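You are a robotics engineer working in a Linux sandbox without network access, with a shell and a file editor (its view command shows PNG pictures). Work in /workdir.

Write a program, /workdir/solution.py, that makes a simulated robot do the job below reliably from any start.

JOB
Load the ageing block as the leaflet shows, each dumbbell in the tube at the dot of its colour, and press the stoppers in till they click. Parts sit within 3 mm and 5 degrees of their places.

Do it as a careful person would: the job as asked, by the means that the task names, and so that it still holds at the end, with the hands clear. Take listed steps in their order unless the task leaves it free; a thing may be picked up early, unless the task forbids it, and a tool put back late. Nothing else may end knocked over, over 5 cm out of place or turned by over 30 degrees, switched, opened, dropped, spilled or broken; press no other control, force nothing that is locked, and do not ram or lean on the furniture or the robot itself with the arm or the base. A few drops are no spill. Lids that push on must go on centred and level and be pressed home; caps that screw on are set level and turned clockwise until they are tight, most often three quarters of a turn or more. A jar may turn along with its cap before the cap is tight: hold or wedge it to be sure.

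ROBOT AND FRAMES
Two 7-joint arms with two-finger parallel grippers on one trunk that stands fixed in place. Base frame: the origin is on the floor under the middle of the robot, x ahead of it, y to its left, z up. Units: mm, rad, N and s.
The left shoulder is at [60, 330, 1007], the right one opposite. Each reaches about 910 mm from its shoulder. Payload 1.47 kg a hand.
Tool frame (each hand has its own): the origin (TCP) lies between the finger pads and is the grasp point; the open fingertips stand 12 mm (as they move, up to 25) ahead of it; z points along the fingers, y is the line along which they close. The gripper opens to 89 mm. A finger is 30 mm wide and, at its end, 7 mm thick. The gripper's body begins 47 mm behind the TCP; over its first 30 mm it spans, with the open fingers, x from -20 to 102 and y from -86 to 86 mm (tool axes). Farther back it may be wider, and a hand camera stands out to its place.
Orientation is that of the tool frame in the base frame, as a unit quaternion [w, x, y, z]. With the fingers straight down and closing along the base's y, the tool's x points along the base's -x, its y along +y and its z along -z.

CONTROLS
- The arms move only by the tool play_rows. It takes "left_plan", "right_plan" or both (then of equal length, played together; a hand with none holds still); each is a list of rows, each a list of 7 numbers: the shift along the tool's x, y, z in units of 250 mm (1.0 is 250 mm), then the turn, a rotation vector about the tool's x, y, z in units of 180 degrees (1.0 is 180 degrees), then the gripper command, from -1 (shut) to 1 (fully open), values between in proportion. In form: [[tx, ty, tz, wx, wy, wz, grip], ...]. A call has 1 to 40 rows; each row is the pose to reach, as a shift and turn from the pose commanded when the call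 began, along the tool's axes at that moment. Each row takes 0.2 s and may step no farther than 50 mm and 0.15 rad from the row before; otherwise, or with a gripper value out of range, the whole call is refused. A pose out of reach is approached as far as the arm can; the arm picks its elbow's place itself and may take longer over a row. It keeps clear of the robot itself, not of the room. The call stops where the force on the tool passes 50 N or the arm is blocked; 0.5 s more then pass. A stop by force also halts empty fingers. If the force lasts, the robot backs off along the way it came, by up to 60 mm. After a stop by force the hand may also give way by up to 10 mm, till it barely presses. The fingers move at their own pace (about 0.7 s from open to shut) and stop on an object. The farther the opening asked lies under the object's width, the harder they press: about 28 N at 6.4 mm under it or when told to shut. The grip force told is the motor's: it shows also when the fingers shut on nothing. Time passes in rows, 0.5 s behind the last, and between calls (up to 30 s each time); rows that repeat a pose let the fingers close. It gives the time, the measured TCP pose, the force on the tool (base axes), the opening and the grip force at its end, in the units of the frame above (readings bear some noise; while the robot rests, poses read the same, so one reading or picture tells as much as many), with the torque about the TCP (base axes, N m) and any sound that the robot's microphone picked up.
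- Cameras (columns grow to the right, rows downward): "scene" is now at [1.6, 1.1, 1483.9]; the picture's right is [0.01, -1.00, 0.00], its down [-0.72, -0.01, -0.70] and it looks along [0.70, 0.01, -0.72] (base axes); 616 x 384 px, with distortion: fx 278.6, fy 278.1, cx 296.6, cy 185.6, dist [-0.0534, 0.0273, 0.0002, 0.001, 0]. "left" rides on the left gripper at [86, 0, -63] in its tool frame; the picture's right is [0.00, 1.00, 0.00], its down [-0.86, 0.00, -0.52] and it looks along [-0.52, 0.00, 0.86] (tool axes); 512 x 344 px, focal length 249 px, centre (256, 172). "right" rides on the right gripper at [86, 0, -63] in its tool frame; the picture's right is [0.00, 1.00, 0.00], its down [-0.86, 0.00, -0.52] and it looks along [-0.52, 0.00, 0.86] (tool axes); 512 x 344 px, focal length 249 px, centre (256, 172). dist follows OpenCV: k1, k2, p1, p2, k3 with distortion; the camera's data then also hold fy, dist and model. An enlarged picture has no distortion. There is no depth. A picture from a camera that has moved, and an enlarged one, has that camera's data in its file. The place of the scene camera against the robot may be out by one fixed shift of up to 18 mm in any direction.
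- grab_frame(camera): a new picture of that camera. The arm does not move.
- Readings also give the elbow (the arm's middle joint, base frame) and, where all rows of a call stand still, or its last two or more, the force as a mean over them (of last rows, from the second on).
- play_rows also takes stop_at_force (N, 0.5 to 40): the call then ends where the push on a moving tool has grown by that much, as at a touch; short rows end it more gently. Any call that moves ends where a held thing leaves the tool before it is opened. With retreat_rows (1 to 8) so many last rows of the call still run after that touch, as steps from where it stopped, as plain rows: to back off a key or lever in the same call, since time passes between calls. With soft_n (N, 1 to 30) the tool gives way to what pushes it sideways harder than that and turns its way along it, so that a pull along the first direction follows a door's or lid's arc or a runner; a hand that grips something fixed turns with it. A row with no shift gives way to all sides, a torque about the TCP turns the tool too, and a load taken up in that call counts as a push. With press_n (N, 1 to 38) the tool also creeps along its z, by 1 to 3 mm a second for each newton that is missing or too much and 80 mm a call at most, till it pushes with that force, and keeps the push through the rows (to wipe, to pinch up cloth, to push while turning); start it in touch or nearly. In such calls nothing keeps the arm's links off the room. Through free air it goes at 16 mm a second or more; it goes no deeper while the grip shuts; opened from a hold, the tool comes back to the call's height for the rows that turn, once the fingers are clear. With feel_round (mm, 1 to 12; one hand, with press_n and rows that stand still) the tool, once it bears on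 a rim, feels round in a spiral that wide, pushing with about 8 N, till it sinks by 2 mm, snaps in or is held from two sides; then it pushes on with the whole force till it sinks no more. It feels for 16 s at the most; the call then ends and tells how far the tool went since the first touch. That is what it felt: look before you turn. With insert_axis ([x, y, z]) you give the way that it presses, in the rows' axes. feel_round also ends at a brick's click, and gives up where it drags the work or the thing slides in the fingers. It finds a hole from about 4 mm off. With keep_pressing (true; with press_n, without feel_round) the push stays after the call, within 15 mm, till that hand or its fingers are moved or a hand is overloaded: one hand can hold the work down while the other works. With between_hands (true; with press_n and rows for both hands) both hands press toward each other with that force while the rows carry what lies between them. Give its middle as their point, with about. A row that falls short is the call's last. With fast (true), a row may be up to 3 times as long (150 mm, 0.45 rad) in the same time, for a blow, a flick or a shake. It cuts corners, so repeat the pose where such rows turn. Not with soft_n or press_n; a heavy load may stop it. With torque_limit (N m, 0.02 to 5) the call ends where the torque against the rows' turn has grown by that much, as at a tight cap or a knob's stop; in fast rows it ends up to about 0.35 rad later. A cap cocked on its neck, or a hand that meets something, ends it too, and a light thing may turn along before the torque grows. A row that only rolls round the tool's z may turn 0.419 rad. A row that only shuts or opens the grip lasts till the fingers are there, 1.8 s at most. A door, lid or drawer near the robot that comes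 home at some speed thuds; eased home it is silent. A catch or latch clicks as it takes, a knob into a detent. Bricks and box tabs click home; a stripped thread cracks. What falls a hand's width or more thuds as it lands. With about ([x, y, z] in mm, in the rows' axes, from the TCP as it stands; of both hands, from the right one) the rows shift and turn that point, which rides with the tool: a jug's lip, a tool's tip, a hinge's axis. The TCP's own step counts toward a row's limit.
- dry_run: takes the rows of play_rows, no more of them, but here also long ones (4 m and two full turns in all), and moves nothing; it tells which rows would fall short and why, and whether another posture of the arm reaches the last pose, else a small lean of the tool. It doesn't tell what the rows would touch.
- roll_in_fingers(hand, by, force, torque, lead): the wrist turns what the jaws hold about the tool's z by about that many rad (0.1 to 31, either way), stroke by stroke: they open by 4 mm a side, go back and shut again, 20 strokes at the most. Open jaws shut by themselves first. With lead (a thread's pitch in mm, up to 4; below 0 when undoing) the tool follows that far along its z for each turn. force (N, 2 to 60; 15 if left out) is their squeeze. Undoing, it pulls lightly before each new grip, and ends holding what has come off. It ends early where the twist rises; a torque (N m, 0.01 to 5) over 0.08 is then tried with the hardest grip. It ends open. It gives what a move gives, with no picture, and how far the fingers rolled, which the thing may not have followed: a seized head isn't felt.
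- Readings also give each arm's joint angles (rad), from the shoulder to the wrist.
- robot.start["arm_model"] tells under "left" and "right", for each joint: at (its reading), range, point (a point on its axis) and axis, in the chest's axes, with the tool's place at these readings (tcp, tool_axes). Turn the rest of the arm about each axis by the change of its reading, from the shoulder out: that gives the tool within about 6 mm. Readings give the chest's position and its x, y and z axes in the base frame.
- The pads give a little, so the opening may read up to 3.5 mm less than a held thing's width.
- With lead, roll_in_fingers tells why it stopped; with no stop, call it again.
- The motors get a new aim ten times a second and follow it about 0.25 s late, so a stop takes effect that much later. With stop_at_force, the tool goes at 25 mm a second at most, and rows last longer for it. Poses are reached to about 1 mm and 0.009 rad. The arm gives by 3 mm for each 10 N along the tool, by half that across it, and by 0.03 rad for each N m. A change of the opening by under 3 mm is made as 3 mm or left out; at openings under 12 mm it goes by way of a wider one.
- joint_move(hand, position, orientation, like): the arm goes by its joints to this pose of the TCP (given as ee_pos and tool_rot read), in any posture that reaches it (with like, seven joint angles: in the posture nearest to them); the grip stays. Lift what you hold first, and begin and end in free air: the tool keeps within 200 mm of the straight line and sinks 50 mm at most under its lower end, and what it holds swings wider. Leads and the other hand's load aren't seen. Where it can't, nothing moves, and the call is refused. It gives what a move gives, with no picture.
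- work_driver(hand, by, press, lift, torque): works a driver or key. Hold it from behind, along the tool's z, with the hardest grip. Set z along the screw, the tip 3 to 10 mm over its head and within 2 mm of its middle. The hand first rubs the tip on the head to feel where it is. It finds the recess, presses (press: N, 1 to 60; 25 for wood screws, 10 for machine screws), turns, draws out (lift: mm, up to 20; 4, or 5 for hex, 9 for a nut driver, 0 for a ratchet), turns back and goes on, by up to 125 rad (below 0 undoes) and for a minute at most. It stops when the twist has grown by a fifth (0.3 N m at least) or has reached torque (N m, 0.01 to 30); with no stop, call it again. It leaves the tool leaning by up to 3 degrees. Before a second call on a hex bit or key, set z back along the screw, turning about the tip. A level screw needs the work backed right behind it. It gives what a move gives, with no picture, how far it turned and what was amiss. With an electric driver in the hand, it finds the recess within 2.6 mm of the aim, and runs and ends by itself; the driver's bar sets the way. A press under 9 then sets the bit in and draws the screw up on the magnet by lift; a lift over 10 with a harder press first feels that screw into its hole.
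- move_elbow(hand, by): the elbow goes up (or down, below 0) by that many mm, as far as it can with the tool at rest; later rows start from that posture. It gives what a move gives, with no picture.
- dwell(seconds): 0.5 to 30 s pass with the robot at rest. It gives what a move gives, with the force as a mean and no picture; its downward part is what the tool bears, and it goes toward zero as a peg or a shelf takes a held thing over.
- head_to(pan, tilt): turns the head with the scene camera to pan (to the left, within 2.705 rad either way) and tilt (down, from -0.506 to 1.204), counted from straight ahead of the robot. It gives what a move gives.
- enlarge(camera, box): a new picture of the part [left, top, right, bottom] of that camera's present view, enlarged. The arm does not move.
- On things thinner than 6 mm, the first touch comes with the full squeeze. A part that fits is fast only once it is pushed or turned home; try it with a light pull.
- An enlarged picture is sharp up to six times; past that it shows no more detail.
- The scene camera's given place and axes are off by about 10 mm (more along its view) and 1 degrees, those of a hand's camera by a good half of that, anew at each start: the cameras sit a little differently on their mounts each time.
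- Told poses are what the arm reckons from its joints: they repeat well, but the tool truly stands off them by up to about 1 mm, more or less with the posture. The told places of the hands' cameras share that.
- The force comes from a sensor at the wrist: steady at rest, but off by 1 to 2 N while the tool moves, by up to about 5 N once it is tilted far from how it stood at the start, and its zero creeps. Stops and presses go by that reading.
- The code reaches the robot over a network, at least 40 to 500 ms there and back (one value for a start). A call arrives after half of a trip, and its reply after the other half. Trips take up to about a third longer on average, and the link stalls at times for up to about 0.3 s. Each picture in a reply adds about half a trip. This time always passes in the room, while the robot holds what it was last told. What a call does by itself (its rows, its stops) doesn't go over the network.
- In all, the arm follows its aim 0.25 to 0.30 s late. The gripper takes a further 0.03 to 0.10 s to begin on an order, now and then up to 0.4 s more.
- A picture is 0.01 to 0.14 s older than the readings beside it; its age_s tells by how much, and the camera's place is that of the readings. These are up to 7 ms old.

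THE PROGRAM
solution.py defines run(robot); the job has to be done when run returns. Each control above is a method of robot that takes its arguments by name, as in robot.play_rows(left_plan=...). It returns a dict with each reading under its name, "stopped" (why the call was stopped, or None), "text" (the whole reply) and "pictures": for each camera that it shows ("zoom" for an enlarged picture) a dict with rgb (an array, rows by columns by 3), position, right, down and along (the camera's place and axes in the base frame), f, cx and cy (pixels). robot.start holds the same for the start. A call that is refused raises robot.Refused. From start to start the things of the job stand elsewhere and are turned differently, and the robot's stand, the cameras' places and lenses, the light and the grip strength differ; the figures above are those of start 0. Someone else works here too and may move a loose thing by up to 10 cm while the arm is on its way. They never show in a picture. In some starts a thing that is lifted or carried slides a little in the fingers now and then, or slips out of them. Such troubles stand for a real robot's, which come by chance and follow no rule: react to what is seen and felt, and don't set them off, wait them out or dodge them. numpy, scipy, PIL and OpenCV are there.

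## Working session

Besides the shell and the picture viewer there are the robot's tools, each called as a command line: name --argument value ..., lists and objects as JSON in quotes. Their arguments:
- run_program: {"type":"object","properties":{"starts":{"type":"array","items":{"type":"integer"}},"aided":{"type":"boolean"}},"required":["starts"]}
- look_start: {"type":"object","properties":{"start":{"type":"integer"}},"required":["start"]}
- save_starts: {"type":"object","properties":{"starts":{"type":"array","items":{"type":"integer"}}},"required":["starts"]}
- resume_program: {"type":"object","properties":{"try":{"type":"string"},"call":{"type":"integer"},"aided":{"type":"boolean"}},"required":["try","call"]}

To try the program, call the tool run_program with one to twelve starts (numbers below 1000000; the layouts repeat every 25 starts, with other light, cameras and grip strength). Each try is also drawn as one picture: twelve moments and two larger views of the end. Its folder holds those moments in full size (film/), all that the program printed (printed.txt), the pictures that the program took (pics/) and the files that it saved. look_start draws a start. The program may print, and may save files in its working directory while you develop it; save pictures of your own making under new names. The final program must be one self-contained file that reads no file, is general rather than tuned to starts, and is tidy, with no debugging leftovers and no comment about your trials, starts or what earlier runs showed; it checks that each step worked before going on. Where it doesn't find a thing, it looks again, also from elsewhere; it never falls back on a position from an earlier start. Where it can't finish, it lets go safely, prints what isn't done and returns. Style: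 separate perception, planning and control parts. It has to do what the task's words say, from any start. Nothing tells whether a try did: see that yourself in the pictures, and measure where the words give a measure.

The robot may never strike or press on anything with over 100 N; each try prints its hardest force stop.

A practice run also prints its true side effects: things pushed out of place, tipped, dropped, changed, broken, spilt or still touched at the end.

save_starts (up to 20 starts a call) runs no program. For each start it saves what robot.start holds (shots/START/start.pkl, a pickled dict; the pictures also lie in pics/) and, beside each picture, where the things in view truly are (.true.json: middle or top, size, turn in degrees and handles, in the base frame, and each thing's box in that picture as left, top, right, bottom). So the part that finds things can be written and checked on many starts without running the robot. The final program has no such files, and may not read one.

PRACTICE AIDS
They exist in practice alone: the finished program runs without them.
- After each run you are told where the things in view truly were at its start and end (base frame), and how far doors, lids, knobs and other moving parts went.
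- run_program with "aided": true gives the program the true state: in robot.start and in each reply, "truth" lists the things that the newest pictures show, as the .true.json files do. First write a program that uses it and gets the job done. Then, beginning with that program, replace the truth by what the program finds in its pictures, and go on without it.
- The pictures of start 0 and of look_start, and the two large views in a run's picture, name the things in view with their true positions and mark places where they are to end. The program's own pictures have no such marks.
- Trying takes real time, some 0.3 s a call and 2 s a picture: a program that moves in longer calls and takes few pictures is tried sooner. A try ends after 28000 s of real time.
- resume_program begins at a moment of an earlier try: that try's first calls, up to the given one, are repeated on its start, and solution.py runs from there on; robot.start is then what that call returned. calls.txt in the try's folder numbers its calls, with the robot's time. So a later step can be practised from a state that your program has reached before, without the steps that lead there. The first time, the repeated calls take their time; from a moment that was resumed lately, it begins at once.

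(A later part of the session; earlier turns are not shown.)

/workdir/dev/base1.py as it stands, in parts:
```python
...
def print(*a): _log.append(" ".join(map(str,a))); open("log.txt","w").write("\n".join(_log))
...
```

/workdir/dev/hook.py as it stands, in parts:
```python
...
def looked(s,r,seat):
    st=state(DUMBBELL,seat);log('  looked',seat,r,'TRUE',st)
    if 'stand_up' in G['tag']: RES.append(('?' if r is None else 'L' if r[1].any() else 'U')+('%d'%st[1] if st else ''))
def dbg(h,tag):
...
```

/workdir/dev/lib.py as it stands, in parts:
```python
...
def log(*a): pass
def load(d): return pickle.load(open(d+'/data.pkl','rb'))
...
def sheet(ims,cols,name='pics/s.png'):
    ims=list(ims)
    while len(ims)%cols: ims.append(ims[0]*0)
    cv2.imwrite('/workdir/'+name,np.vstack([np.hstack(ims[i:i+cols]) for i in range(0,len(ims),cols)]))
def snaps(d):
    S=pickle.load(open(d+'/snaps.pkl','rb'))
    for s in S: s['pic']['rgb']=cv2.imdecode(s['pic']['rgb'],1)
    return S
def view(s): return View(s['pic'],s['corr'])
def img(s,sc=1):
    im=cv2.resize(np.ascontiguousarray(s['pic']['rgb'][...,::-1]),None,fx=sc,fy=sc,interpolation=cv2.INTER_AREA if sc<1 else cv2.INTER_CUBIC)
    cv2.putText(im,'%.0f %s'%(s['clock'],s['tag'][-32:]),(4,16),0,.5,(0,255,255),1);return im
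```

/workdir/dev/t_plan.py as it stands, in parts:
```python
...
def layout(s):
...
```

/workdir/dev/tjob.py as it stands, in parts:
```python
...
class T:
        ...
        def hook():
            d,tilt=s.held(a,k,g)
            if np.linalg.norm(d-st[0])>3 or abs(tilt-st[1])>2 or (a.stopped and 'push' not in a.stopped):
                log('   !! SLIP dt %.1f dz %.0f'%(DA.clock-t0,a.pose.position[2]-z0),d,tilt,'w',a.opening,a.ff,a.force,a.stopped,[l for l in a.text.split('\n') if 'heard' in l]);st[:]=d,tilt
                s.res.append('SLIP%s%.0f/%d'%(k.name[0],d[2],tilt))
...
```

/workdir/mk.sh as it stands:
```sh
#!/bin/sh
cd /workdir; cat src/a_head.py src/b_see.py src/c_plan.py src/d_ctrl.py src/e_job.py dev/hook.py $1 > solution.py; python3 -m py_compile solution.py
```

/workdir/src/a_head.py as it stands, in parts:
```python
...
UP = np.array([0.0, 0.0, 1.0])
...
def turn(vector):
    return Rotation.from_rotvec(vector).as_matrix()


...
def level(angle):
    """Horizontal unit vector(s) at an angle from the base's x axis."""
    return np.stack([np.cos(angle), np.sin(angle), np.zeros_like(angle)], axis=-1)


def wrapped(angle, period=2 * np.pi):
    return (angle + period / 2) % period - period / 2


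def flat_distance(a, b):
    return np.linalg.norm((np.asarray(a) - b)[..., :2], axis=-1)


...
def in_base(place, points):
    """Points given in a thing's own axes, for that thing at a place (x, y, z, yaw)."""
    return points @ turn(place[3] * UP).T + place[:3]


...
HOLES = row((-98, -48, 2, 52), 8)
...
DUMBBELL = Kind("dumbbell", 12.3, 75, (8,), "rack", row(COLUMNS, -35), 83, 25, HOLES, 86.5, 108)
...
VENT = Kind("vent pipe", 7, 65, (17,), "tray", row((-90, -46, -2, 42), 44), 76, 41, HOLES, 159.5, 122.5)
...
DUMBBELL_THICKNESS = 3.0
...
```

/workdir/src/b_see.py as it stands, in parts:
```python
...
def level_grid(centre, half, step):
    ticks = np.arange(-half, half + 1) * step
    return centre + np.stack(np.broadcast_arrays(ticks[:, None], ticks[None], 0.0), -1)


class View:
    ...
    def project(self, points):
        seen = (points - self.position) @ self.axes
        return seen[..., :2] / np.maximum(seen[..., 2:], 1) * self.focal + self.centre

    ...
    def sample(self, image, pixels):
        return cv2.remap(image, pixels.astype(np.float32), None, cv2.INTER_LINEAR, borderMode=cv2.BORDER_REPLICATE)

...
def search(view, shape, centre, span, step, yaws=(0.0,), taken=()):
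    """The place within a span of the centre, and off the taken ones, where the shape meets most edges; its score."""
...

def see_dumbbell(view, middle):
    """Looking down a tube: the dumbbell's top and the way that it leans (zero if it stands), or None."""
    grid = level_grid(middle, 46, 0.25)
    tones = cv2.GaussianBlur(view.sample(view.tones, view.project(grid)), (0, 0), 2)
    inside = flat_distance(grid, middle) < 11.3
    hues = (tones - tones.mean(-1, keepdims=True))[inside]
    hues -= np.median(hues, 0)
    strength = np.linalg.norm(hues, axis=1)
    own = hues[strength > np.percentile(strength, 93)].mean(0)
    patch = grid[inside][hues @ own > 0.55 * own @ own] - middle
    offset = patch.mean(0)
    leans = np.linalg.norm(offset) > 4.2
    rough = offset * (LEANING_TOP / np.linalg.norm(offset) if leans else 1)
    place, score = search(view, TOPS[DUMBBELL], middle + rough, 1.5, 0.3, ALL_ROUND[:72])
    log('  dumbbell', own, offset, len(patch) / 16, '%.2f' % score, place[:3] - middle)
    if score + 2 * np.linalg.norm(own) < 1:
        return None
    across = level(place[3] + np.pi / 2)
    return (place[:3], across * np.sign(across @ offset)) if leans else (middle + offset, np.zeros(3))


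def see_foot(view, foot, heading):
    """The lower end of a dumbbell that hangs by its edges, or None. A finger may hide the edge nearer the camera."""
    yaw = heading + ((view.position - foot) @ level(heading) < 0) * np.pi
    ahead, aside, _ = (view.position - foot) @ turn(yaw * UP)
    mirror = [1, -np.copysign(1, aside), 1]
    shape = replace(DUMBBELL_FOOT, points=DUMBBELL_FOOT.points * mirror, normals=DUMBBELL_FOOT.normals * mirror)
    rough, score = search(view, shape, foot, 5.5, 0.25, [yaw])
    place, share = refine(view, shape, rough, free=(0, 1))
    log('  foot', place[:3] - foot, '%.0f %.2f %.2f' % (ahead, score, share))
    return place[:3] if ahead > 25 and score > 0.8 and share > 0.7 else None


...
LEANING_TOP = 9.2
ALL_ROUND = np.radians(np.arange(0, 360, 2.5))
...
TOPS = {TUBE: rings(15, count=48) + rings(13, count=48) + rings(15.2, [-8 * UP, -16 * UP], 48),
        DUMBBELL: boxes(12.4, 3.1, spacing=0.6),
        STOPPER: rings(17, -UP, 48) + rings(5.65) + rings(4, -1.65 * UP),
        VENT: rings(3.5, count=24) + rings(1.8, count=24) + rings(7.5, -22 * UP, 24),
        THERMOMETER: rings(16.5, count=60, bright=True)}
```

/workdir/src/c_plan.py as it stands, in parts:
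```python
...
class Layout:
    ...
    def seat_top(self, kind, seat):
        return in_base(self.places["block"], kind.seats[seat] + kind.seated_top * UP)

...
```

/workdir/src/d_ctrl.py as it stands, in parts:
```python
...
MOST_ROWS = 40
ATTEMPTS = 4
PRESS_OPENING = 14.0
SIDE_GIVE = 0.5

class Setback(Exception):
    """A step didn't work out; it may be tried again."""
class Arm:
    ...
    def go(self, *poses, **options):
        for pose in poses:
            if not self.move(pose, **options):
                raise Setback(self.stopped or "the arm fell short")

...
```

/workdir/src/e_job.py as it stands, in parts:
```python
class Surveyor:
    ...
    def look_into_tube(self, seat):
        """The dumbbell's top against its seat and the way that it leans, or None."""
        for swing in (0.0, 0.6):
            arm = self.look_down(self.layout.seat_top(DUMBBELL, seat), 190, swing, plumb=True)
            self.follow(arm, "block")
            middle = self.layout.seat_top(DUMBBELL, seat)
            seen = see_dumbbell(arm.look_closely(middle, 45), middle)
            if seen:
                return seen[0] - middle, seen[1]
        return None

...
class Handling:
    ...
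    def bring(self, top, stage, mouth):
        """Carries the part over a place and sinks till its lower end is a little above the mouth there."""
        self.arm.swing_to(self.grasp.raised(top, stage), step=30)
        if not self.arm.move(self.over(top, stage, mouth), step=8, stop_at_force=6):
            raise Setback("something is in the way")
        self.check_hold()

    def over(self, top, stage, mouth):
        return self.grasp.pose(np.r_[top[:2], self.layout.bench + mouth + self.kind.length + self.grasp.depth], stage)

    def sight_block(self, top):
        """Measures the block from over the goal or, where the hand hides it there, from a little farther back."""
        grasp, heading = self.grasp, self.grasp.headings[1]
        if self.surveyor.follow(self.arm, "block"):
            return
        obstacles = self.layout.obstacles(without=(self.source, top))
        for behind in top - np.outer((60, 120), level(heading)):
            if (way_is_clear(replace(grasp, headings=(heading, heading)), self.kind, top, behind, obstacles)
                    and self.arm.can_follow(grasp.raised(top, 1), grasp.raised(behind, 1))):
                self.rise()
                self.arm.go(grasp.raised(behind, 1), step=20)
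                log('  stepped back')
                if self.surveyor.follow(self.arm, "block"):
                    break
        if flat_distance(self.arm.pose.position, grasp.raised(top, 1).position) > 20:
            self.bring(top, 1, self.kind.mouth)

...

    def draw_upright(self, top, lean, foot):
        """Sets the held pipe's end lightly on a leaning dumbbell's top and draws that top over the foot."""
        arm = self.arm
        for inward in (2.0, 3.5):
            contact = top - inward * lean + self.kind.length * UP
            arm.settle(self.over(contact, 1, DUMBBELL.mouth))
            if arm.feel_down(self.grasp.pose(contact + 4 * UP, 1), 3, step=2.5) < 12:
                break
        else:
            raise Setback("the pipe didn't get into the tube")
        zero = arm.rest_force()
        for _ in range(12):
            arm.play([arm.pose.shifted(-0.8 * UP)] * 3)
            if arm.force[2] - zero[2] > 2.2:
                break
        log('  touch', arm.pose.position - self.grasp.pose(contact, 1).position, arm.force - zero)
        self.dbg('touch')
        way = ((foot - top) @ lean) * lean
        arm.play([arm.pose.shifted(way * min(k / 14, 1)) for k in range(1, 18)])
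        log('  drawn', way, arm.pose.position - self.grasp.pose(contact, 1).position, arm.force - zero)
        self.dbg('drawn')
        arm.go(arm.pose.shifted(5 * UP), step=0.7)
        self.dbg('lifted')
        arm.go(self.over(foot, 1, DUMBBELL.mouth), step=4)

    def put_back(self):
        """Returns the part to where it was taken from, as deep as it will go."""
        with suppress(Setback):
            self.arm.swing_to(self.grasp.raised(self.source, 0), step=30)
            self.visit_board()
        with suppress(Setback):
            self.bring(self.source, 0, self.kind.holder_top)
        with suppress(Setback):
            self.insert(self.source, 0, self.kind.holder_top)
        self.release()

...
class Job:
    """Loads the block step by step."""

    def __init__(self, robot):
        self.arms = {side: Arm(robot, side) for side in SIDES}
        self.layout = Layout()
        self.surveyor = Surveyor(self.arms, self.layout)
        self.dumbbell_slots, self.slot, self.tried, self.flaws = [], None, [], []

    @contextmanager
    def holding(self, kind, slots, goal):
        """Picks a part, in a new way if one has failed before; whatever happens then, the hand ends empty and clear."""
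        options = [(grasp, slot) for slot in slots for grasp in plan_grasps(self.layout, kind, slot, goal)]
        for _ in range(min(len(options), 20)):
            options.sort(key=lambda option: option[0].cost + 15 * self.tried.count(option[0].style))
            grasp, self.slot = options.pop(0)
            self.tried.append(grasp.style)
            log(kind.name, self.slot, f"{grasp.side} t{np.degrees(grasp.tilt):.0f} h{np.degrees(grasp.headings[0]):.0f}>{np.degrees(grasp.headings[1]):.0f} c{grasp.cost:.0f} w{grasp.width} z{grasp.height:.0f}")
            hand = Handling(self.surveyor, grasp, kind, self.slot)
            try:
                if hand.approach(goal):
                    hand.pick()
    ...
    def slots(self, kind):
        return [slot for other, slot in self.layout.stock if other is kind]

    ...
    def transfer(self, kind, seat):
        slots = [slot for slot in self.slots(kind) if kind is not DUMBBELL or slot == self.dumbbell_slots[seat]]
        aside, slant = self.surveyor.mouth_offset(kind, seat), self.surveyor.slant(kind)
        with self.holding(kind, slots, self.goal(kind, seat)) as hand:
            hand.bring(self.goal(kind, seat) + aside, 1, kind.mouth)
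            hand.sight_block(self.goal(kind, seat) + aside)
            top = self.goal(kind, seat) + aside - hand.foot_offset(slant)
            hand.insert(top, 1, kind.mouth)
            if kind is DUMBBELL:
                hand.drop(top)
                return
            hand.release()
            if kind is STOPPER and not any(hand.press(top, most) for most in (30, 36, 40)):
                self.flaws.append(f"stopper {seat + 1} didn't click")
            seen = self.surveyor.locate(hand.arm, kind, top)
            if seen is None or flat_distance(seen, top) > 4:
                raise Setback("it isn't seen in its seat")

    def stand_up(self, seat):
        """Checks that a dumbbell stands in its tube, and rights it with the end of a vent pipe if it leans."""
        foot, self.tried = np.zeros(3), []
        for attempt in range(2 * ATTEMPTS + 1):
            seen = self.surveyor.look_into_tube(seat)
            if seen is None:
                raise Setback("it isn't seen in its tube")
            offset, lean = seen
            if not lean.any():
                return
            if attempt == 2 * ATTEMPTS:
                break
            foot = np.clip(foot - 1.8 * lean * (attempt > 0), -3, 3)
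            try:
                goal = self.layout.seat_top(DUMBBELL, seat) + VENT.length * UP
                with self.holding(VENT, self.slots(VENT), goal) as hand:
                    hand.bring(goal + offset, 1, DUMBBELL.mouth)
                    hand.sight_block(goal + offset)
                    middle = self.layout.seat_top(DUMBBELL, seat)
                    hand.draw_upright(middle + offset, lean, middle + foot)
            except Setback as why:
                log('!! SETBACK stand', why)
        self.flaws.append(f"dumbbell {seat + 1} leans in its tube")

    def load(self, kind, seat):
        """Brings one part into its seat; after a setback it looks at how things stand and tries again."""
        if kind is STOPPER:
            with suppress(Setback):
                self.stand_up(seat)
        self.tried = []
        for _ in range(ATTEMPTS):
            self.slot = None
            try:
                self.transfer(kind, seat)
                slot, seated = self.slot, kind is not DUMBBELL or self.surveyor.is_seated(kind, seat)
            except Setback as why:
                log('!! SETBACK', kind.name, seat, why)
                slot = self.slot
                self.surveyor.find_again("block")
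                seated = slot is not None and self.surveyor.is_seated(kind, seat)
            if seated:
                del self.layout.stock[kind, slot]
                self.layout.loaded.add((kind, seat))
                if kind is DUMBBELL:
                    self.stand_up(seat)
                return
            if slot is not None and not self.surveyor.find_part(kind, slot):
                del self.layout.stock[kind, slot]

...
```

```bash
cd /workdir && cat > dev/dtrack.py <<'E'
# usage: dtrack.py GLOB -> true dumbbell offsets (wide, thin) in the block's axes through a run
exec(open('dev/lib.py').read())
import re
for d in sorted(glob.glob(sys.argv[1])):
    S=pickle.load(open(d+'/snaps.pkl','rb'))
    B=[t for s in S for t in s['truth'] if t['name']=='ageing block'][0]
    est=np.median([s['places']['block'] for s in S if 'block' in s['places']],0)
    yaw=np.radians(B['yaw']);yaw+=np.clip(wrapped(est[3]-yaw),-.0087,.0087)
    c=np.array(B['centre'][:2]);c=c+np.clip(est[:2]-c,-.5,.5)
    P=np.r_[c,830,yaw];seats=in_base(P,HOLES);R=turn(yaw*UP)
    print(d[5:],'est-true',((est[:3]-P[:3])@R)[:2])
    L=open(d+'/log.txt').read().split('\n');grasps=[(float(l.split()[0]),l.split()) for l in L if re.match(r'\s*[\d.]+ dumbbell \d',l)]
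    for k in range(4):
        out=[];last=None
        for s in S:
            for t in s['truth']:
                if t['name']=='small dumbbell' and flat_distance(t['centre'],seats[k])<12:
                    e=((t['centre']-seats[k])@R)[:2];cur=(tuple(t['centre']),t['tilt'])
                    if cur!=last:
                        if last is None:
                            g=[g for tt,g in grasps if tt<=s['clock']][-1];out.append(g[3][0]+g[4]+('F' if g[7]=='w3.0' else 'E'))
                        tag='held' if t['centre'][2]>900 else 'su' if 'stand_up' in s['tag'] and 'look_into' not in s['tag'] else s['tag'][6:10]
                        out.append('%s(%.1f,%.1f)%s'%(tag,*e,'/%d'%t['tilt'] if t['tilt'] else ''))
                    last=cur
        print('  ',k,*out)
E
python3 dev/dtrack.py "runs/03[13]*"
```

```text
031_start50 est-true [-0.3   0.46]
   0 lt31E held(0.1,1.0) dumb(-0.6,-0.2)
   1 lt31E held(0.4,1.4)/1 dumb(-0.6,1.1)
   2 lt31E held(0.6,1.8)/1 dumb(0.6,1.8)/2 dumb(-0.0,0.5)
   3 lt68E held(0.6,-0.1) dumb(1.3,4.4)/7 su(1.8,-0.7) ther(1.8,-3.9)/8 g(4.0,-4.2)/7
031_start54 est-true [-0.44 -0.7 ]
   0 lt31E held(-0.2,-1.2)/1 dumb(-0.0,1.0)
   1 lt31E held(-0.8,-1.6) dumb(-0.2,5.1)/6 su(-0.1,1.5)/1 dumb(-0.1,1.5)
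   2 lt48E held(-0.4,-0.2) dumb(-1.2,0.4)/1 dumb(-0.7,1.2) stop(-0.2,2.1) vent(-0.2,2.1) vent(-0.2,2.1)
   3 lt62E held(-0.7,-1.9)/4 dumb(0.6,2.1)/12 su(0.1,1.2)/13 su(-0.4,0.4)/15 su(-1.0,-0.5)/15 su(-0.1,-1.0)/15 stop(0.4,-0.2)/15
031_start56 est-true [ 0.61 -0.22]
   0 lt40E held(1.5,0.2) dumb(-2.2,4.7)/5 su(-1.7,0.2) vent(-2.3,1.5)
   1 lt31E held(0.2,-0.5)/1 dumb(-1.7,0.2) stop(-2.0,-0.8)
   2 lt31E held(0.5,0.4)/1 dumb(-2.2,4.5)/5 su(-2.7,0.4)
   3 lt31E held(0.1,-0.7) dumb(-2.2,-4.1)/6 su(-1.7,0.0) stop(-2.7,0.4)
031_start61 est-true [-0.91  0.32]
   0 lt48E held(-0.6,-3.3)/1 dumb(0.7,-2.7)
   1 lt31E held(-0.5,0.2) dumb(0.7,0.8) stop(0.4,-0.1)
   2 lt31E held(-0.9,-0.4)/1 dumb(0.6,-5.1)/7 su(0.4,0.2)
   3 lt31E held(-0.3,-1.3) dumb(1.9,-1.0) stop(1.9,-1.0) stop(0.6,-1.6) vent(1.0,-0.7) ther(0.6,-1.6)
033_start75 est-true [-0.18 -0.06]
   0 lt31E held(0.7,-1.3) dumb(0.1,0.6) stop(-0.8,0.3)
   1 lt31E held(0.7,0.1)/1 dumb(0.4,1.1) stop(-0.5,0.8)
   2 lt31E held(-0.6,-1.0) dumb(1.0,0.6) dumb(1.0,0.6)
   3 lt31F held(-0.0,-1.4) dumb(1.6,0.1) dumb(1.6,0.1) stop(0.6,-0.2)
033_start76 est-true [0.38 0.12]
   0 lt31F held(1.1,1.0) dumb(0.5,-3.4)/7 su(1.1,1.0) stop(0.1,0.7)
   1 lt31F held(10.6,0.6) held(-0.2,1.1)/1 dumb(-0.5,-1.1)/2 dumb(0.1,0.1) dumb(0.1,0.1) stop(-0.8,-0.2)
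   2 lt31E held(0.1,-0.4)/1 dumb(-1.2,0.2)
   3 lt31E held(0.7,0.4) dumb(-2.1,-3.8)/7 dumb(-1.5,0.7)
033_start78 est-true [-0.14 -0.06]
   0 lt31F held(-0.8,0.4) dumb(-0.8,0.4)
   1 lt31F held(10.1,-0.9) held(0.2,-0.5) dumb(-0.9,-3.1)/6 su(-1.5,1.0)
   2 rt68E held(-0.4,0.0)/1 dumb(-0.2,-3.1)/7 su(-0.8,0.9) dumb(0.2,1.3) stop(0.5,0.4)
   3 lt31E held(0.7,-0.9) dumb(0.3,-0.0) stop(0.3,-0.0) stop(1.2,0.4)
033_start79 est-true [-1.1  -1.76]
   0 lt31E held(-1.2,-0.8)/1 dumb(-0.5,5.9)/5 su(0.0,-2.7)/9 su(-0.2,4.5)/2 su(0.0,-2.7)/9 su(-0.7,3.7) stop(-0.7,3.7) stop(-1.6,4.2) vent(-0.7,3.7)
   1 lt31E held(-0.4,-0.7) held(-0.9,-1.6) dumb(-0.3,5.1)/5 su(-0.2,1.5)
   2 lt40F held(-11.3,-0.4) held(-2.4,-1.3)/1 dumb(-0.8,1.3) dumb(-0.8,1.3)
   3 lt40F held(-0.7,-1.7) dumb(0.6,-1.4)
033_start81 est-true [ 0.29 -0.11]
   0 lt40E held(-0.5,0.7) dumb(-1.3,4.2)/7 su(-0.8,-0.2) stop(-1.1,-1.2) vent(-2.1,-0.8) vent(-2.1,-0.8)
   1 lt31E held(-0.8,-0.3)/1 dumb(-0.8,-0.3)
   2 lt31E held(-0.5,0.5) held(-0.8,-0.4) dumb(-0.8,-0.4)
   3 lt31E held(-0.9,-0.5)/1 dumb(0.3,-3.1)/8 su(0.8,1.0)/2 stop(0.2,2.3) stop(1.1,2.0)
033_start86 est-true [0. 0.]
   0 lt40E held(0.4,-0.2) dumb(-0.6,0.2)
   1 lt31E held(1.3,0.1) dumb(0.6,-5.0)/8 su(0.7,1.3)
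   2 lt31E held(1.9,-0.7) held(1.9,-0.7)/1 dumb(0.3,0.9)
   3 lt31E held(0.6,-0.7) dumb(2.2,0.8)
```

```bash
cd /workdir && cat > dev/dlook.py <<'E'
# vision-measured offsets of dumbbells in the hand's frame (ahead, left)
import re,glob,sys,numpy as np
np.set_printoptions(precision=1,suppress=True,linewidth=200)
arr=lambda s:np.array(s.replace(',',' ').split(),float)
A=[]
for f in sorted(sum((glob.glob(g+'/log.txt') for g in sys.argv[1:]),[])):
    cur=None;seen={};out=[]
    for l in open(f):
        m=re.match(r'\s*[\d.]+ dumbbell \d (\w+) t(\d+) h-?\d+>(-?\d+) c\d+ w([\d.]+)',l)
        if m: cur=dict(side=m[1][0],t=m[2],h=np.radians(float(m[3])),w=m[4],foot=None,looks=[])
        m=re.match(r'\s*[\d.]+   foot \[(.*)\] (\S+)',l)
        if m and cur: cur['foot']=arr(m[1])
        m=re.match(r'\s*[\d.]+   looked (\d) \(array\(\[(.*?)\]\), array\(\[(.*?)\]\)\)',l)
        if m:
            k=int(m[1])
            if k not in seen and cur: seen[k]=cur
            if k in seen: seen[k]['looks'].append((arr(m[2]),arr(m[3]).any()))
    print(f[5:16])
    for k,c in seen.items():
        R=np.array([[np.cos(c['h']),-np.sin(c['h'])],[np.sin(c['h']),np.cos(c['h'])]])
        ups=[(o[:2]@R) for o,ln in c['looks'] if not ln]
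        print('  ',k,c['side']+c['t'],'F' if c['w']=='3.0' else 'E','foot',None if c['foot'] is None else c['foot'][:2]@R,'first','lean %s'%(c['looks'][0][0][:2]@R) if c['looks'][0][1] else 'up',*ups)
        if ups and c['w']!='3.0': A.append(ups[0])
print(np.mean(A,0),np.std(A,0),len(A))
E
python3 dev/dlook.py "runs/033*" "runs/031*50" "runs/031*54" "runs/031*61"
```

```text
031_start50
   3 l68 E foot [1.3 0.2] first lean [ 8.6 -0.8] [-0.7 -0.6] [-0.7 -0.6]
   2 l31 E foot [ 1.  -0.1] first up [2.5 0.7] [2.4 0.7] [0.6 0.7]
   1 l31 E foot [0.3 0.3] first up [0.9 1.4] [1.  1.5] [0.9 1.3]
   0 l31 E foot [0.9 0.8] first up [-0.2  1.3] [-0.3  1.1] [-0.3  1. ]
031_start54
   3 l62 E foot [ 1.1 -0.8] first lean [ 9.6 -0.6]
   2 l48 E foot [-2.5 -1.9] first up [-0.4  0.9] [-0.5  1. ] [1.1 1. ]
   1 l31 E foot [-1.2  0.4] first lean [9.2 0.2] [0.5 0.5] [1.  0.3]
   0 l31 E foot [-0.5 -0.7] first up [0.4 0.1] [0.3 0.1] [0.4 0.1]
031_start61
   0 l48 E foot [2.2 2.8] first up [-2.3  0.1] [-2.3  0. ] [-2.3  0.1]
   1 l31 E foot [-0.5  0.8] first up [ 0.6 -0.3] [ 0.5 -0.2] [ 0.5 -0.3]
   2 l31 E foot [-0.3  0.9] first lean [-8.2  0.4] [0.3 0.2] [0.4 0.1]
   3 l31 E foot [-0.7  1.3] first up [ 0.1 -0.9] [ 0.1 -0.9] [-0.2 -1. ]
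033_start75
   3 l31 F foot None first up [ 0.5 -1.4] [ 0.5 -1.4] [ 0.3 -1.3]
   2 l31 E foot [-1.6  0.3] first up [-0.3  0.1] [-0.4  0. ] [-0.7 -0. ]
   1 l31 E foot [-0.2  0.6] first up [0.3 0.6] [0.3 0.6] [0.2 0.5]
   0 l31 E foot [-1.7  0.5] first up [-0.3  0.6] [-0.3  0.4] [-0.3  0.5]
033_start76
   0 l31 F foot None first lean [-1.3  8.5] [-1.3 -0.6] [-1.3 -0.8]
   1 l31 F foot None first up [-0.3  2.3] [-0.5  2.4] [-0.5  0.6]
   2 l31 E foot [0.6 0.5] first up [0. 0.] [-0.1  0.1] [0.1 0.1]
   3 l31 E foot [-0.1  1.7] first lean [ 8.6 -1.1] [-0.1 -1.1] [-0.1 -1.2]
033_start78
   0 l31 F foot None first up [1.2 0.5] [1.3 0.4] [1.3 0.2]
   1 l31 F foot None first lean [1.5 8. ] [ 1.1 -0.4] [ 1.  -0.3]
   2 r68 E foot [-0.5 -0.8] first lean [ 8.2 -0.6] [-0.9 -0.8] [-0.9 -0.5]
   3 l31 E foot [-1.   0.3] first up [-0.4 -0.2] [-0.4 -0.1] [ 0.3 -0.2]
033_start79
   3 l40 F foot None first up [ 0.6 -1.4] [ 0.7 -1.3] [ 0.6 -1.4]
   2 l48 E foot [-4.6  1.2] first up [1.1 0.8] [1.1 0.8] [1.1 1. ]
   1 l31 E foot [-0.3  1.4] first lean [8.4 0.2] [1.2 0.4] [1.3 0.3]
   0 l31 E foot [-2.4  1.1] first lean [9. 0.] [3.8 0.2] [3.5 0.2]
033_start81
   0 l40 E foot [ 0.8 -0.1] first lean [8.8 0.8] [-0.1  0.1] [-0.4  0.2]
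   1 l31 E foot [ 0.9 -0.3] first up [-0.2 -0.1] [-0.3 -0.2] [-0.3 -0.2]
   2 l31 E foot [ 0.9 -1.3] first up [0.2 0.3] [0.2 0.1] [0.2 0.1]
   3 l31 E foot [-0.   0.3] first lean [-8.  -1.1] [ 0.8 -1.1] [ 2.4 -1.3]
033_start86
   0 l40 E foot [-0.1  2.7] first up [0.6 1.2] [0.3 1.3] [0.3 1.4]
   1 l31 E foot [-0.5  0.5] first lean [-9.5  0. ] [ 1.2 -0.3] [ 1.2 -0.3]
   2 l31 E foot [-2.1  0.4] first up [1.1 0.6] [1.1 0.6] [1.1 0.5]
   3 l31 E foot [-1.2  1.6] first up [ 1.6 -1.4] [ 1.6 -1.4] [ 1.3 -1.3]
[0.4 0.1] [1.1 0.7] 29
```

```bash
cd /workdir && cat > dev/t11.py <<'E'
exec(open('dev/lib.py').read())
cases=[]
for d in sorted(glob.glob('runs/03[13]*')+glob.glob('runs/025*')):
    for s in snaps(d):
        if s['tag'].endswith('look_into_tube') and s['pic']['f']>300:
            v=view(s);tops=in_base(s['places']['block'],HOLES+86.5*UP);k=np.argmin(np.linalg.norm(v.project(tops)-[256,172],axis=1));m=tops[k]
            t=[t for t in s['truth'] if t['name']=='small dumbbell' and flat_distance(t['centre'],m)<12 and t['centre'][2]<900]
            s['pic']['rgb']=cv2.imencode('.png',s['pic']['rgb'])[1]
            cases.append(dict(d=d[5:],clock=s['clock'],pic=s['pic'],corr=s['corr'],middle=m,truth=t[0] if t else None,tag=s['tag']))
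pickle.dump(cases,open('dev/tubeviews.pkl','wb'));print(len(cases))
E
python3 dev/t11.py; cat > dev/t12.py <<'E'
exec(open('dev/lib.py').read())
C=pickle.load(open('dev/tubeviews.pkl','rb'));ims=[]
for c in C:
    c['pic']['rgb']=cv2.imdecode(c['pic']['rgb'],1)
    if c['truth'] and c['truth']['tilt']>1 and 'stand_up' in c['tag']:
        im=img(c,1)[50:294,134:378].copy();cv2.putText(im,'%s %.0f t%d'%(c['d'][-6:],c['clock'],c['truth']['tilt']),(4,16),0,.5,(0,255,255),1);ims.append(im)
print(len(ims));sheet(ims[-24:],6)
E
python3 dev/t12.py
```

```text
270
49
```

View /workdir/pics/s.png

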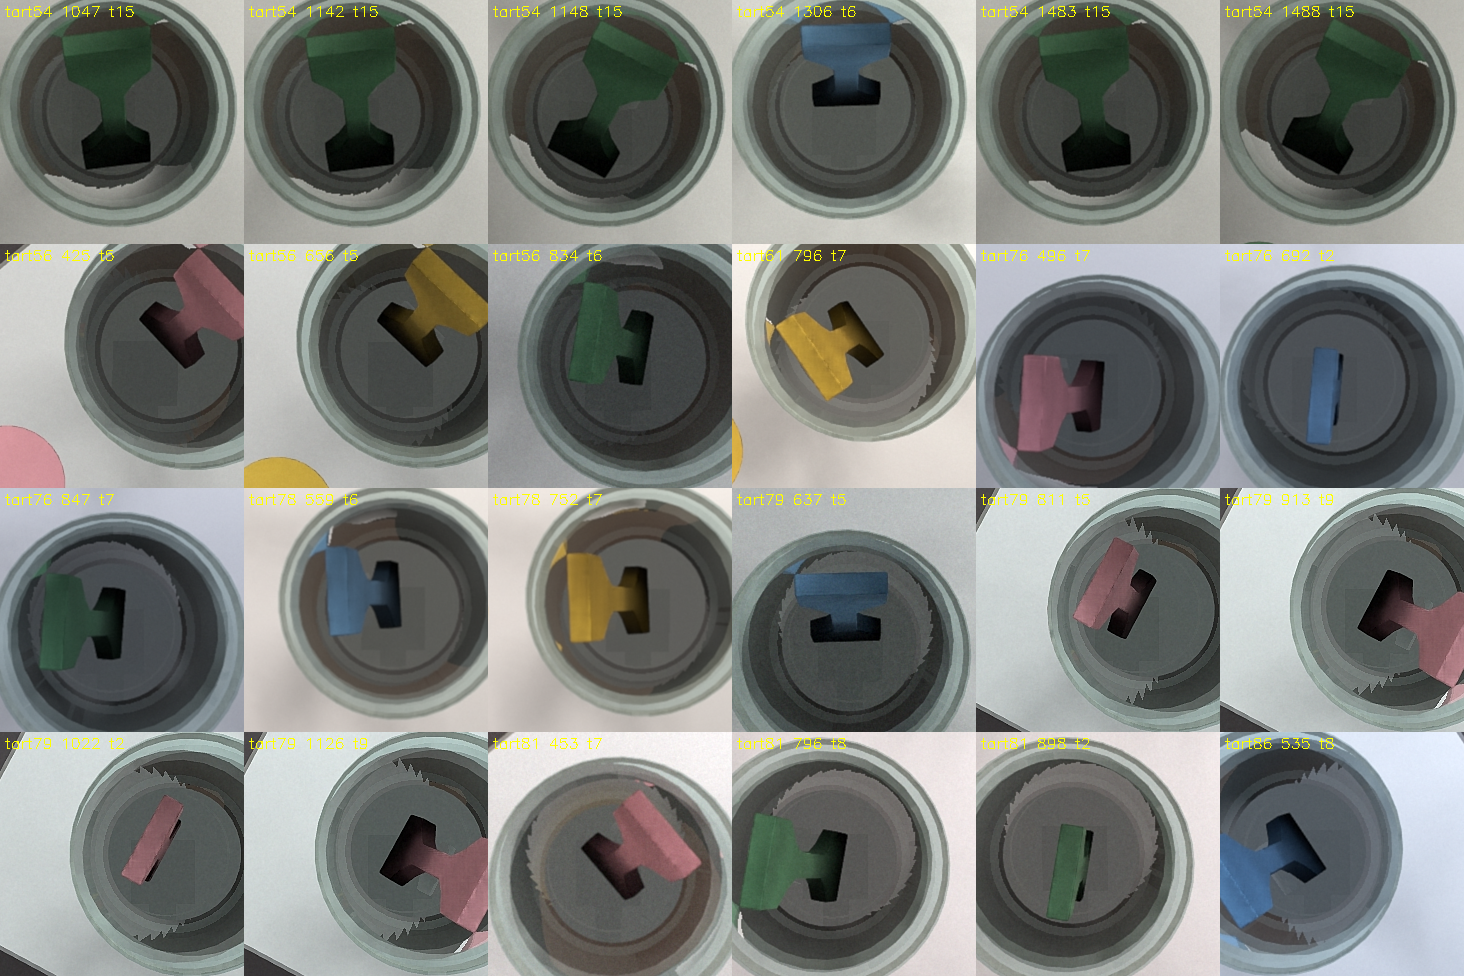

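```bash
cd /workdir && cat > dev/t12.py <<'E'
exec(open('dev/lib.py').read())
C=pickle.load(open('dev/tubeviews.pkl','rb'));ims=[];E=[]
def see_heel(view, floor, lean):
    grid = level_grid(floor, 46, 0.25)
    shade = cv2.GaussianBlur(view.sample(view.tones, view.project(grid)).mean(-1), (0, 0), 1)
    inside = flat_distance(grid, floor) < 11
    dark = inside & (shade < (np.median(shade[inside]) + shade[inside].min()) / 2)
    return np.percentile((grid[dark] - floor) @ lean, 2) + 1.5, np.median(shade[inside]) - shade[inside].min(), dark.sum()/16
for c in C:
    c['pic']['rgb']=cv2.imdecode(c['pic']['rgb'],1)
    t=c['truth']
    if t and t['tilt']>1:
        v=view(c);m=c['middle'];r=see_dumbbell(v,m)
        if r is None or not r[1].any(): print(c['d'],'%.0f'%c['clock'],t['tilt'],r and r[0]-m);continue
        top,lean=r;f=see_heel(v,m-75*UP,lean)
        tf=(top-m)@lean-75*np.sin(np.radians(t['tilt']))
        print(c['d'],'%.0f'%c['clock'],t['tilt'],'top %.1f foot %.1f true %.1f  contrast %.2f area %.0f'%((top-m)@lean,f[0],tf,f[1],f[2]));E.append(f[0]-tf)
print(np.median(E),np.std(E))
E
python3 dev/t12.py | awk 'NR%2==0 || /^[-0-9.]+ [0-9.]+$/'
```

```text
025_start50 394 6 top 8.2 foot 1.1 true 0.4  contrast 1.32 area 41
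025_start51 520 8 top 9.7 foot 0.0 true -0.7  contrast 1.43 area 45
025_start51 685 6 top 8.9 foot 0.8 true 1.1  contrast 1.29 area 46
025_start52 368 6 top 9.1 foot 0.9 true 1.2  contrast 1.49 area 46
025_start53 729 6 top 7.3 foot 0.0 true -0.6  contrast 1.44 area 36
025_start53 910 6 top 7.3 foot 0.6 true -0.5  contrast 1.44 area 41
025_start54 1155 2 [1.61 1.55 0.  ]
025_start56 368 6 top 9.0 foot 1.7 true 1.2  contrast 1.38 area 40
025_start58 421 7 top 9.4 foot 0.5 true 0.2  contrast 1.34 area 49
025_start58 1368 6 top 7.6 foot 0.2 true -0.2  contrast 1.44 area 44
025_start61 639 6 top 8.9 foot 0.6 true 1.1  contrast 1.23 area 43
025_start61 806 6 top 8.8 foot 0.6 true 1.0  contrast 1.30 area 41
025_start61 969 6 top 8.8 foot 0.6 true 1.0  contrast 1.25 area 43
025_start61 1245 6 top 8.8 foot 0.6 true 1.0  contrast 1.28 area 41
025_start61 1598 2 [-1.    2.33  0.  ]
031_start50 446 7 top 8.7 foot -0.3 true -0.4  contrast 1.40 area 46
031_start50 617 2 [0.09 2.5  0.  ]
031_start54 667 12 top 9.7 foot -5.6 true -5.9  contrast 1.35 area 74
031_start54 848 15 top 9.5 foot -8.8 true -9.9  contrast 1.18 area 74
031_start54 1047 15 top 8.7 foot -9.1 true -10.7  contrast 1.18 area 68
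031_start54 1148 15 None
031_start54 1306 6 top 9.2 foot 1.7 true 1.3  contrast 1.46 area 48
031_start54 1488 15 None
031_start56 425 5 top 7.7 foot 1.0 true 1.1  contrast 1.28 area 43
031_start56 656 5 top 7.8 foot 1.0 true 1.3  contrast 1.41 area 44
031_start56 834 6 top 7.8 foot -0.6 true 0.0  contrast 1.24 area 43
031_start61 796 7 top 8.2 foot -0.3 true -0.9  contrast 1.39 area 40
033_start76 496 7 top 8.4 foot -0.3 true -0.7  contrast 1.29 area 31
033_start76 692 2 [0.34 2.38 0.  ]
033_start76 847 7 top 9.0 foot 0.4 true -0.1  contrast 1.43 area 47
033_start78 559 6 top 7.9 foot 0.2 true 0.0  contrast 1.53 area 35
033_start78 752 7 top 8.5 foot -0.5 true -0.6  contrast 1.45 area 41
033_start79 637 5 top 8.5 foot 1.4 true 2.0  contrast 1.44 area 40
033_start79 811 5 top 9.0 foot 2.7 true 2.5  contrast 1.45 area 37
033_start79 1022 2 top 8.0 foot 3.1 true 5.4  contrast 1.17 area 5
033_start81 447 7 top 8.8 foot 0.2 true -0.4  contrast 1.36 area 40
033_start81 790 8 top 8.0 foot -1.8 true -2.4  contrast 1.43 area 51
033_start81 898 2 [-0.79 -1.09  0.  ]
033_start86 535 8 top 9.6 foot -0.4 true -0.9  contrast 1.49 area 44
0.25757069592384907 0.5819207032899014
```

```bash
cd /workdir && cat > dev/t13.py <<'E'
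exec(open('dev/lib.py').read())
C=pickle.load(open('dev/tubeviews.pkl','rb'));R={}
def log(*a): global last;last=a
for c in C:
    c['pic']['rgb']=cv2.imdecode(c['pic']['rgb'],1)
    t=c['truth'];v=view(c);m=c['middle'];r=see_dumbbell(v,m)
    R.setdefault(t['tilt'] if t else -1,[]).append((last[3],np.linalg.norm(last[2]),float(last[4]),np.linalg.norm(last[1])))
for k in sorted(R):
    a=np.array(R[k]);print(k,len(a),'min',a.min(0),'max',a.max(0), np.sort(a[:,0])[-5:])
E
python3 dev/t13.py
```

```text
-1 36 min [22.94  7.09  0.38  0.06] max [80.81  9.68  0.55  0.11] [72.62 73.06 74.56 75.25 80.81]
0 153 min [35.81  0.05  0.83  0.17] max [51.81  3.82  1.32  0.57] [50.44 50.75 51.   51.38 51.81]
1 3 min [39.25  0.66  1.14  0.29] max [40.12  1.08  1.22  0.56] [39.25 39.56 40.12]
2 9 min [38.56  1.35  0.61  0.2 ] max [55.5   4.75  1.24  0.57] [43.62 44.69 45.31 54.69 55.5 ]
5 8 min [66.69  4.73  0.83  0.25] max [99.75  7.48  1.03  0.63] [74.06 84.19 84.94 95.38 99.75]
6 28 min [68.12  5.36  0.66  0.2 ] max [102.25   6.86   1.16   0.64] [ 84.44  84.62  85.12 101.81 102.25]
7 15 min [75.06  5.59  0.69  0.21] max [94.75  6.72  1.18  0.64] [87.81 89.81 89.88 90.   94.75]
8 6 min [88.38  5.04  0.78  0.23] max [105.31   6.34   1.     0.35] [ 91.62  91.62  94.56 102.69 105.31]
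9 2 min [113.19   4.67   1.14   0.26] max [114.06   4.84   1.17   0.26] [113.19 114.06]
12 2 min [104.44   5.34   0.83   0.21] max [106.44   5.49   0.85   0.21] [104.44 106.44]
13 1 min [110.38   5.09   0.82   0.21] max [110.38   5.09   0.82   0.21] [110.38]
15 7 min [113.81   3.95   0.39   0.21] max [117.81   4.62   0.87   0.22] [115.88 116.   116.5  117.12 117.81]
```

```bash
cd /workdir && python3 - <<'E'
p='src/b_see.py';s=open(p).read()
old=s[s.index('def see_dumbbell'):s.index('def see_foot')]
new='''def see_dumbbell(view, middle):
    """Looking down a tube: how far the dumbbell's top and its foot are off the middle, or None.

    An upright one shows just its top. A leaning one shows a face as well, which ends dark on the tube's floor.
    """
    grid = level_grid(np.zeros(3), 46, 0.25)
    inside = flat_distance(grid, 0) < 11.3
    tones = cv2.GaussianBlur(view.sample(view.tones, view.project(middle + grid)), (0, 0), 2)
    hues = (tones - tones.mean(-1, keepdims=True))[inside]
    hues -= np.median(hues, 0)
    strength = np.linalg.norm(hues, axis=1)
    own = hues[strength > np.percentile(strength, 93)].mean(0)
    patch = grid[inside][hues @ own > 0.55 * own @ own]
    offset, leans = patch.mean(0), len(patch) * 0.25 ** 2 > 1.65 * DUMBBELL.width * DUMBBELL_THICKNESS
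    rough = offset * (LEANING_TOP / np.linalg.norm(offset) if leans else 1)
    place, score = search(view, TOPS[DUMBBELL], middle + rough, 1.5, 0.3, ALL_ROUND[:72])
    log('  dumbbell', own, offset, len(patch) / 16, '%.2f' % score, place[:3] - middle)
    if score + 2 * np.linalg.norm(own) < 1:
        return None
    if not leans:
        return offset, offset
    top, lean = place[:3] - middle, level(place[3] + np.pi / 2)
    lean *= np.sign(lean @ offset)
    floor = view.sample(view.tones, view.project(middle - DUMBBELL.length * UP + grid)).mean(-1)
    shade = cv2.GaussianBlur(floor, (0, 0), 1)[inside]
    heel = np.percentile(grid[inside][shade < (np.median(shade) + shade.min()) / 2] @ lean, 2)
    return top, top - lean * max(top @ lean - heel - DUMBBELL_THICKNESS / 2, 4)


'''
s=s.replace(old,new);open(p,'w').write(s)
p='src/e_job.py';s=open(p).read()
s=s.replace('''        """The dumbbell's top against its seat and the way that it leans, or None."""''','''        """How far the dumbbell's top and its foot are off its seat, or None."""''')
s=s.replace("                return seen[0] - middle, seen[1]\n","                return seen\n")
s=s.replace('''    def draw_upright(self, top, lean, foot):
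        """Sets the held pipe's end lightly on a leaning dumbbell's top and draws that top over the foot."""
        arm = self.arm
''','''    def draw_upright(self, top, way):
        """Sets the held pipe's end lightly on a leaning dumbbell's top and draws that top along the way."""
        arm = self.arm
''')
s=s.replace("contact = top - inward * lean + self.kind.length * UP","contact = top + inward * way / np.linalg.norm(way) + self.kind.length * UP")
s=s.replace("        way = ((foot - top) @ lean) * lean\n","")
s=s.replace("arm.go(self.over(foot, 1, DUMBBELL.mouth), step=4)","arm.go(self.over(contact + way, 1, DUMBBELL.mouth), step=4)")
old=s[s.index('    def stand_up(self, seat):'):s.index('    def load(self, kind, seat):')]
new='''    def stand_up(self, seat):
        """Checks that a dumbbell stands in its tube, and rights it with the end of a vent pipe if it leans."""
        beyond, self.tried = np.zeros(3), []
        for attempts_left in range(2 * ATTEMPTS, -1, -1):
            seen = self.surveyor.look_into_tube(seat)
            if seen is None:
                raise Setback("it isn't seen in its tube")
            top, foot = seen
            if flat_distance(top, foot) < 1 or not attempts_left:
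                break
            lean = (top - foot) / np.linalg.norm(top - foot)
            if self.tried:
                beyond = np.clip(beyond @ lean - 1.2, -2.4, 2.4) * lean
            with suppress(Setback):
                goal = self.layout.seat_top(DUMBBELL, seat) + top + VENT.length * UP
                with self.holding(VENT, self.slots(VENT), goal - top) as hand:
                    hand.bring(goal, 1, DUMBBELL.mouth)
                    hand.sight_block(goal, DUMBBELL.mouth)
                    way = np.clip((foot + beyond) @ lean, -6, 5) * lean - (top @ lean) * lean
                    hand.draw_upright(self.layout.seat_top(DUMBBELL, seat) + top, way)
        if flat_distance(top + foot, 0) / 2 > TOLERANCE or flat_distance(top, foot) > 1:
            self.flaws.append(f"dumbbell {seat + 1} doesn't stand straight in the middle of its tube")

'''
s=s.replace(old,new)
s=s.replace("def sight_block(self, top):","def sight_block(self, top, mouth):").replace("self.bring(top, 1, self.kind.mouth)","self.bring(top, 1, mouth)").replace("hand.sight_block(self.goal(kind, seat) + aside)","hand.sight_block(self.goal(kind, seat) + aside, kind.mouth)")
s=s.replace('''            with suppress(Setback):
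                goal = self.layout.seat_top(DUMBBELL, seat) + top''','''            with logged():
                goal = self.layout.seat_top(DUMBBELL, seat) + top''')
open(p,'w').write(s)
p='src/d_ctrl.py';s=open(p).read()
s=s.replace("ATTEMPTS = 4\n","ATTEMPTS = 4\nTOLERANCE = 3.0\n");open(p,'w').write(s)
p='dev/hook.py';s=open(p).read()
s=s.replace("'L' if r[1].any() else 'U'","'L' if (r[1]-r[0]).any() else 'U'")
s+='''@contextmanager
def logged():
    try: yield
    except Setback as why: log('!! SETBACK stand',why)
'''
open(p,'w').write(s)
E
cat > dev/t13.py <<'E'
exec(open('dev/lib.py').read())
C=pickle.load(open('dev/tubeviews.pkl','rb'));R={}
for c in C:
    c['pic']['rgb']=cv2.imdecode(c['pic']['rgb'],1)
    t=c['truth'];v=view(c);m=c['middle'];r=see_dumbbell(v,m)
    R.setdefault(t['tilt'] if t else -1,[]).append(-1 if r is None else np.degrees(np.arcsin(flat_distance(*r)/75)))
for k in sorted(R): print(k,len(R[k]),np.unique(np.round(R[k])))
E
python3 dev/t13.py; sed -n '/def draw_upright/,/def put_back/p' src/e_job.py
```

```text
-1 36 [-1]
0 153 [0.]
1 3 [0.]
2 9 [0.]
5 8 [5.]
6 28 [5. 6.]
7 15 [6. 7.]
8 6 [7. 8.]
9 2 [9.]
12 2 [12.]
13 1 [13.]
15 7 [14.]
    def draw_upright(self, top, way):
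        """Sets the held pipe's end lightly on a leaning dumbbell's top and draws that top along the way."""
        arm = self.arm
        for inward in (2.0, 3.5):
            contact = top + inward * way / np.linalg.norm(way) + self.kind.length * UP
            arm.settle(self.over(contact, 1, DUMBBELL.mouth))
            if arm.feel_down(self.grasp.pose(contact + 4 * UP, 1), 3, step=2.5) < 12:
                break
        else:
            raise Setback("the pipe didn't get into the tube")
        zero = arm.rest_force()
        for _ in range(12):
            arm.play([arm.pose.shifted(-0.8 * UP)] * 3)
            if arm.force[2] - zero[2] > 2.2:
                break
        log('  touch', arm.pose.position - self.grasp.pose(contact, 1).position, arm.force - zero)
        self.dbg('touch')
        arm.play([arm.pose.shifted(way * min(k / 14, 1)) for k in range(1, 18)])
        log('  drawn', way, arm.pose.position - self.grasp.pose(contact, 1).position, arm.force - zero)
        self.dbg('drawn')
        arm.go(arm.pose.shifted(5 * UP), step=0.7)
        self.dbg('lifted')
        arm.go(self.over(contact + way, 1, DUMBBELL.mouth), step=4)

    def put_back(self):
```

```bash
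cd /workdir && ./mk.sh
```

```text
(no output)
```

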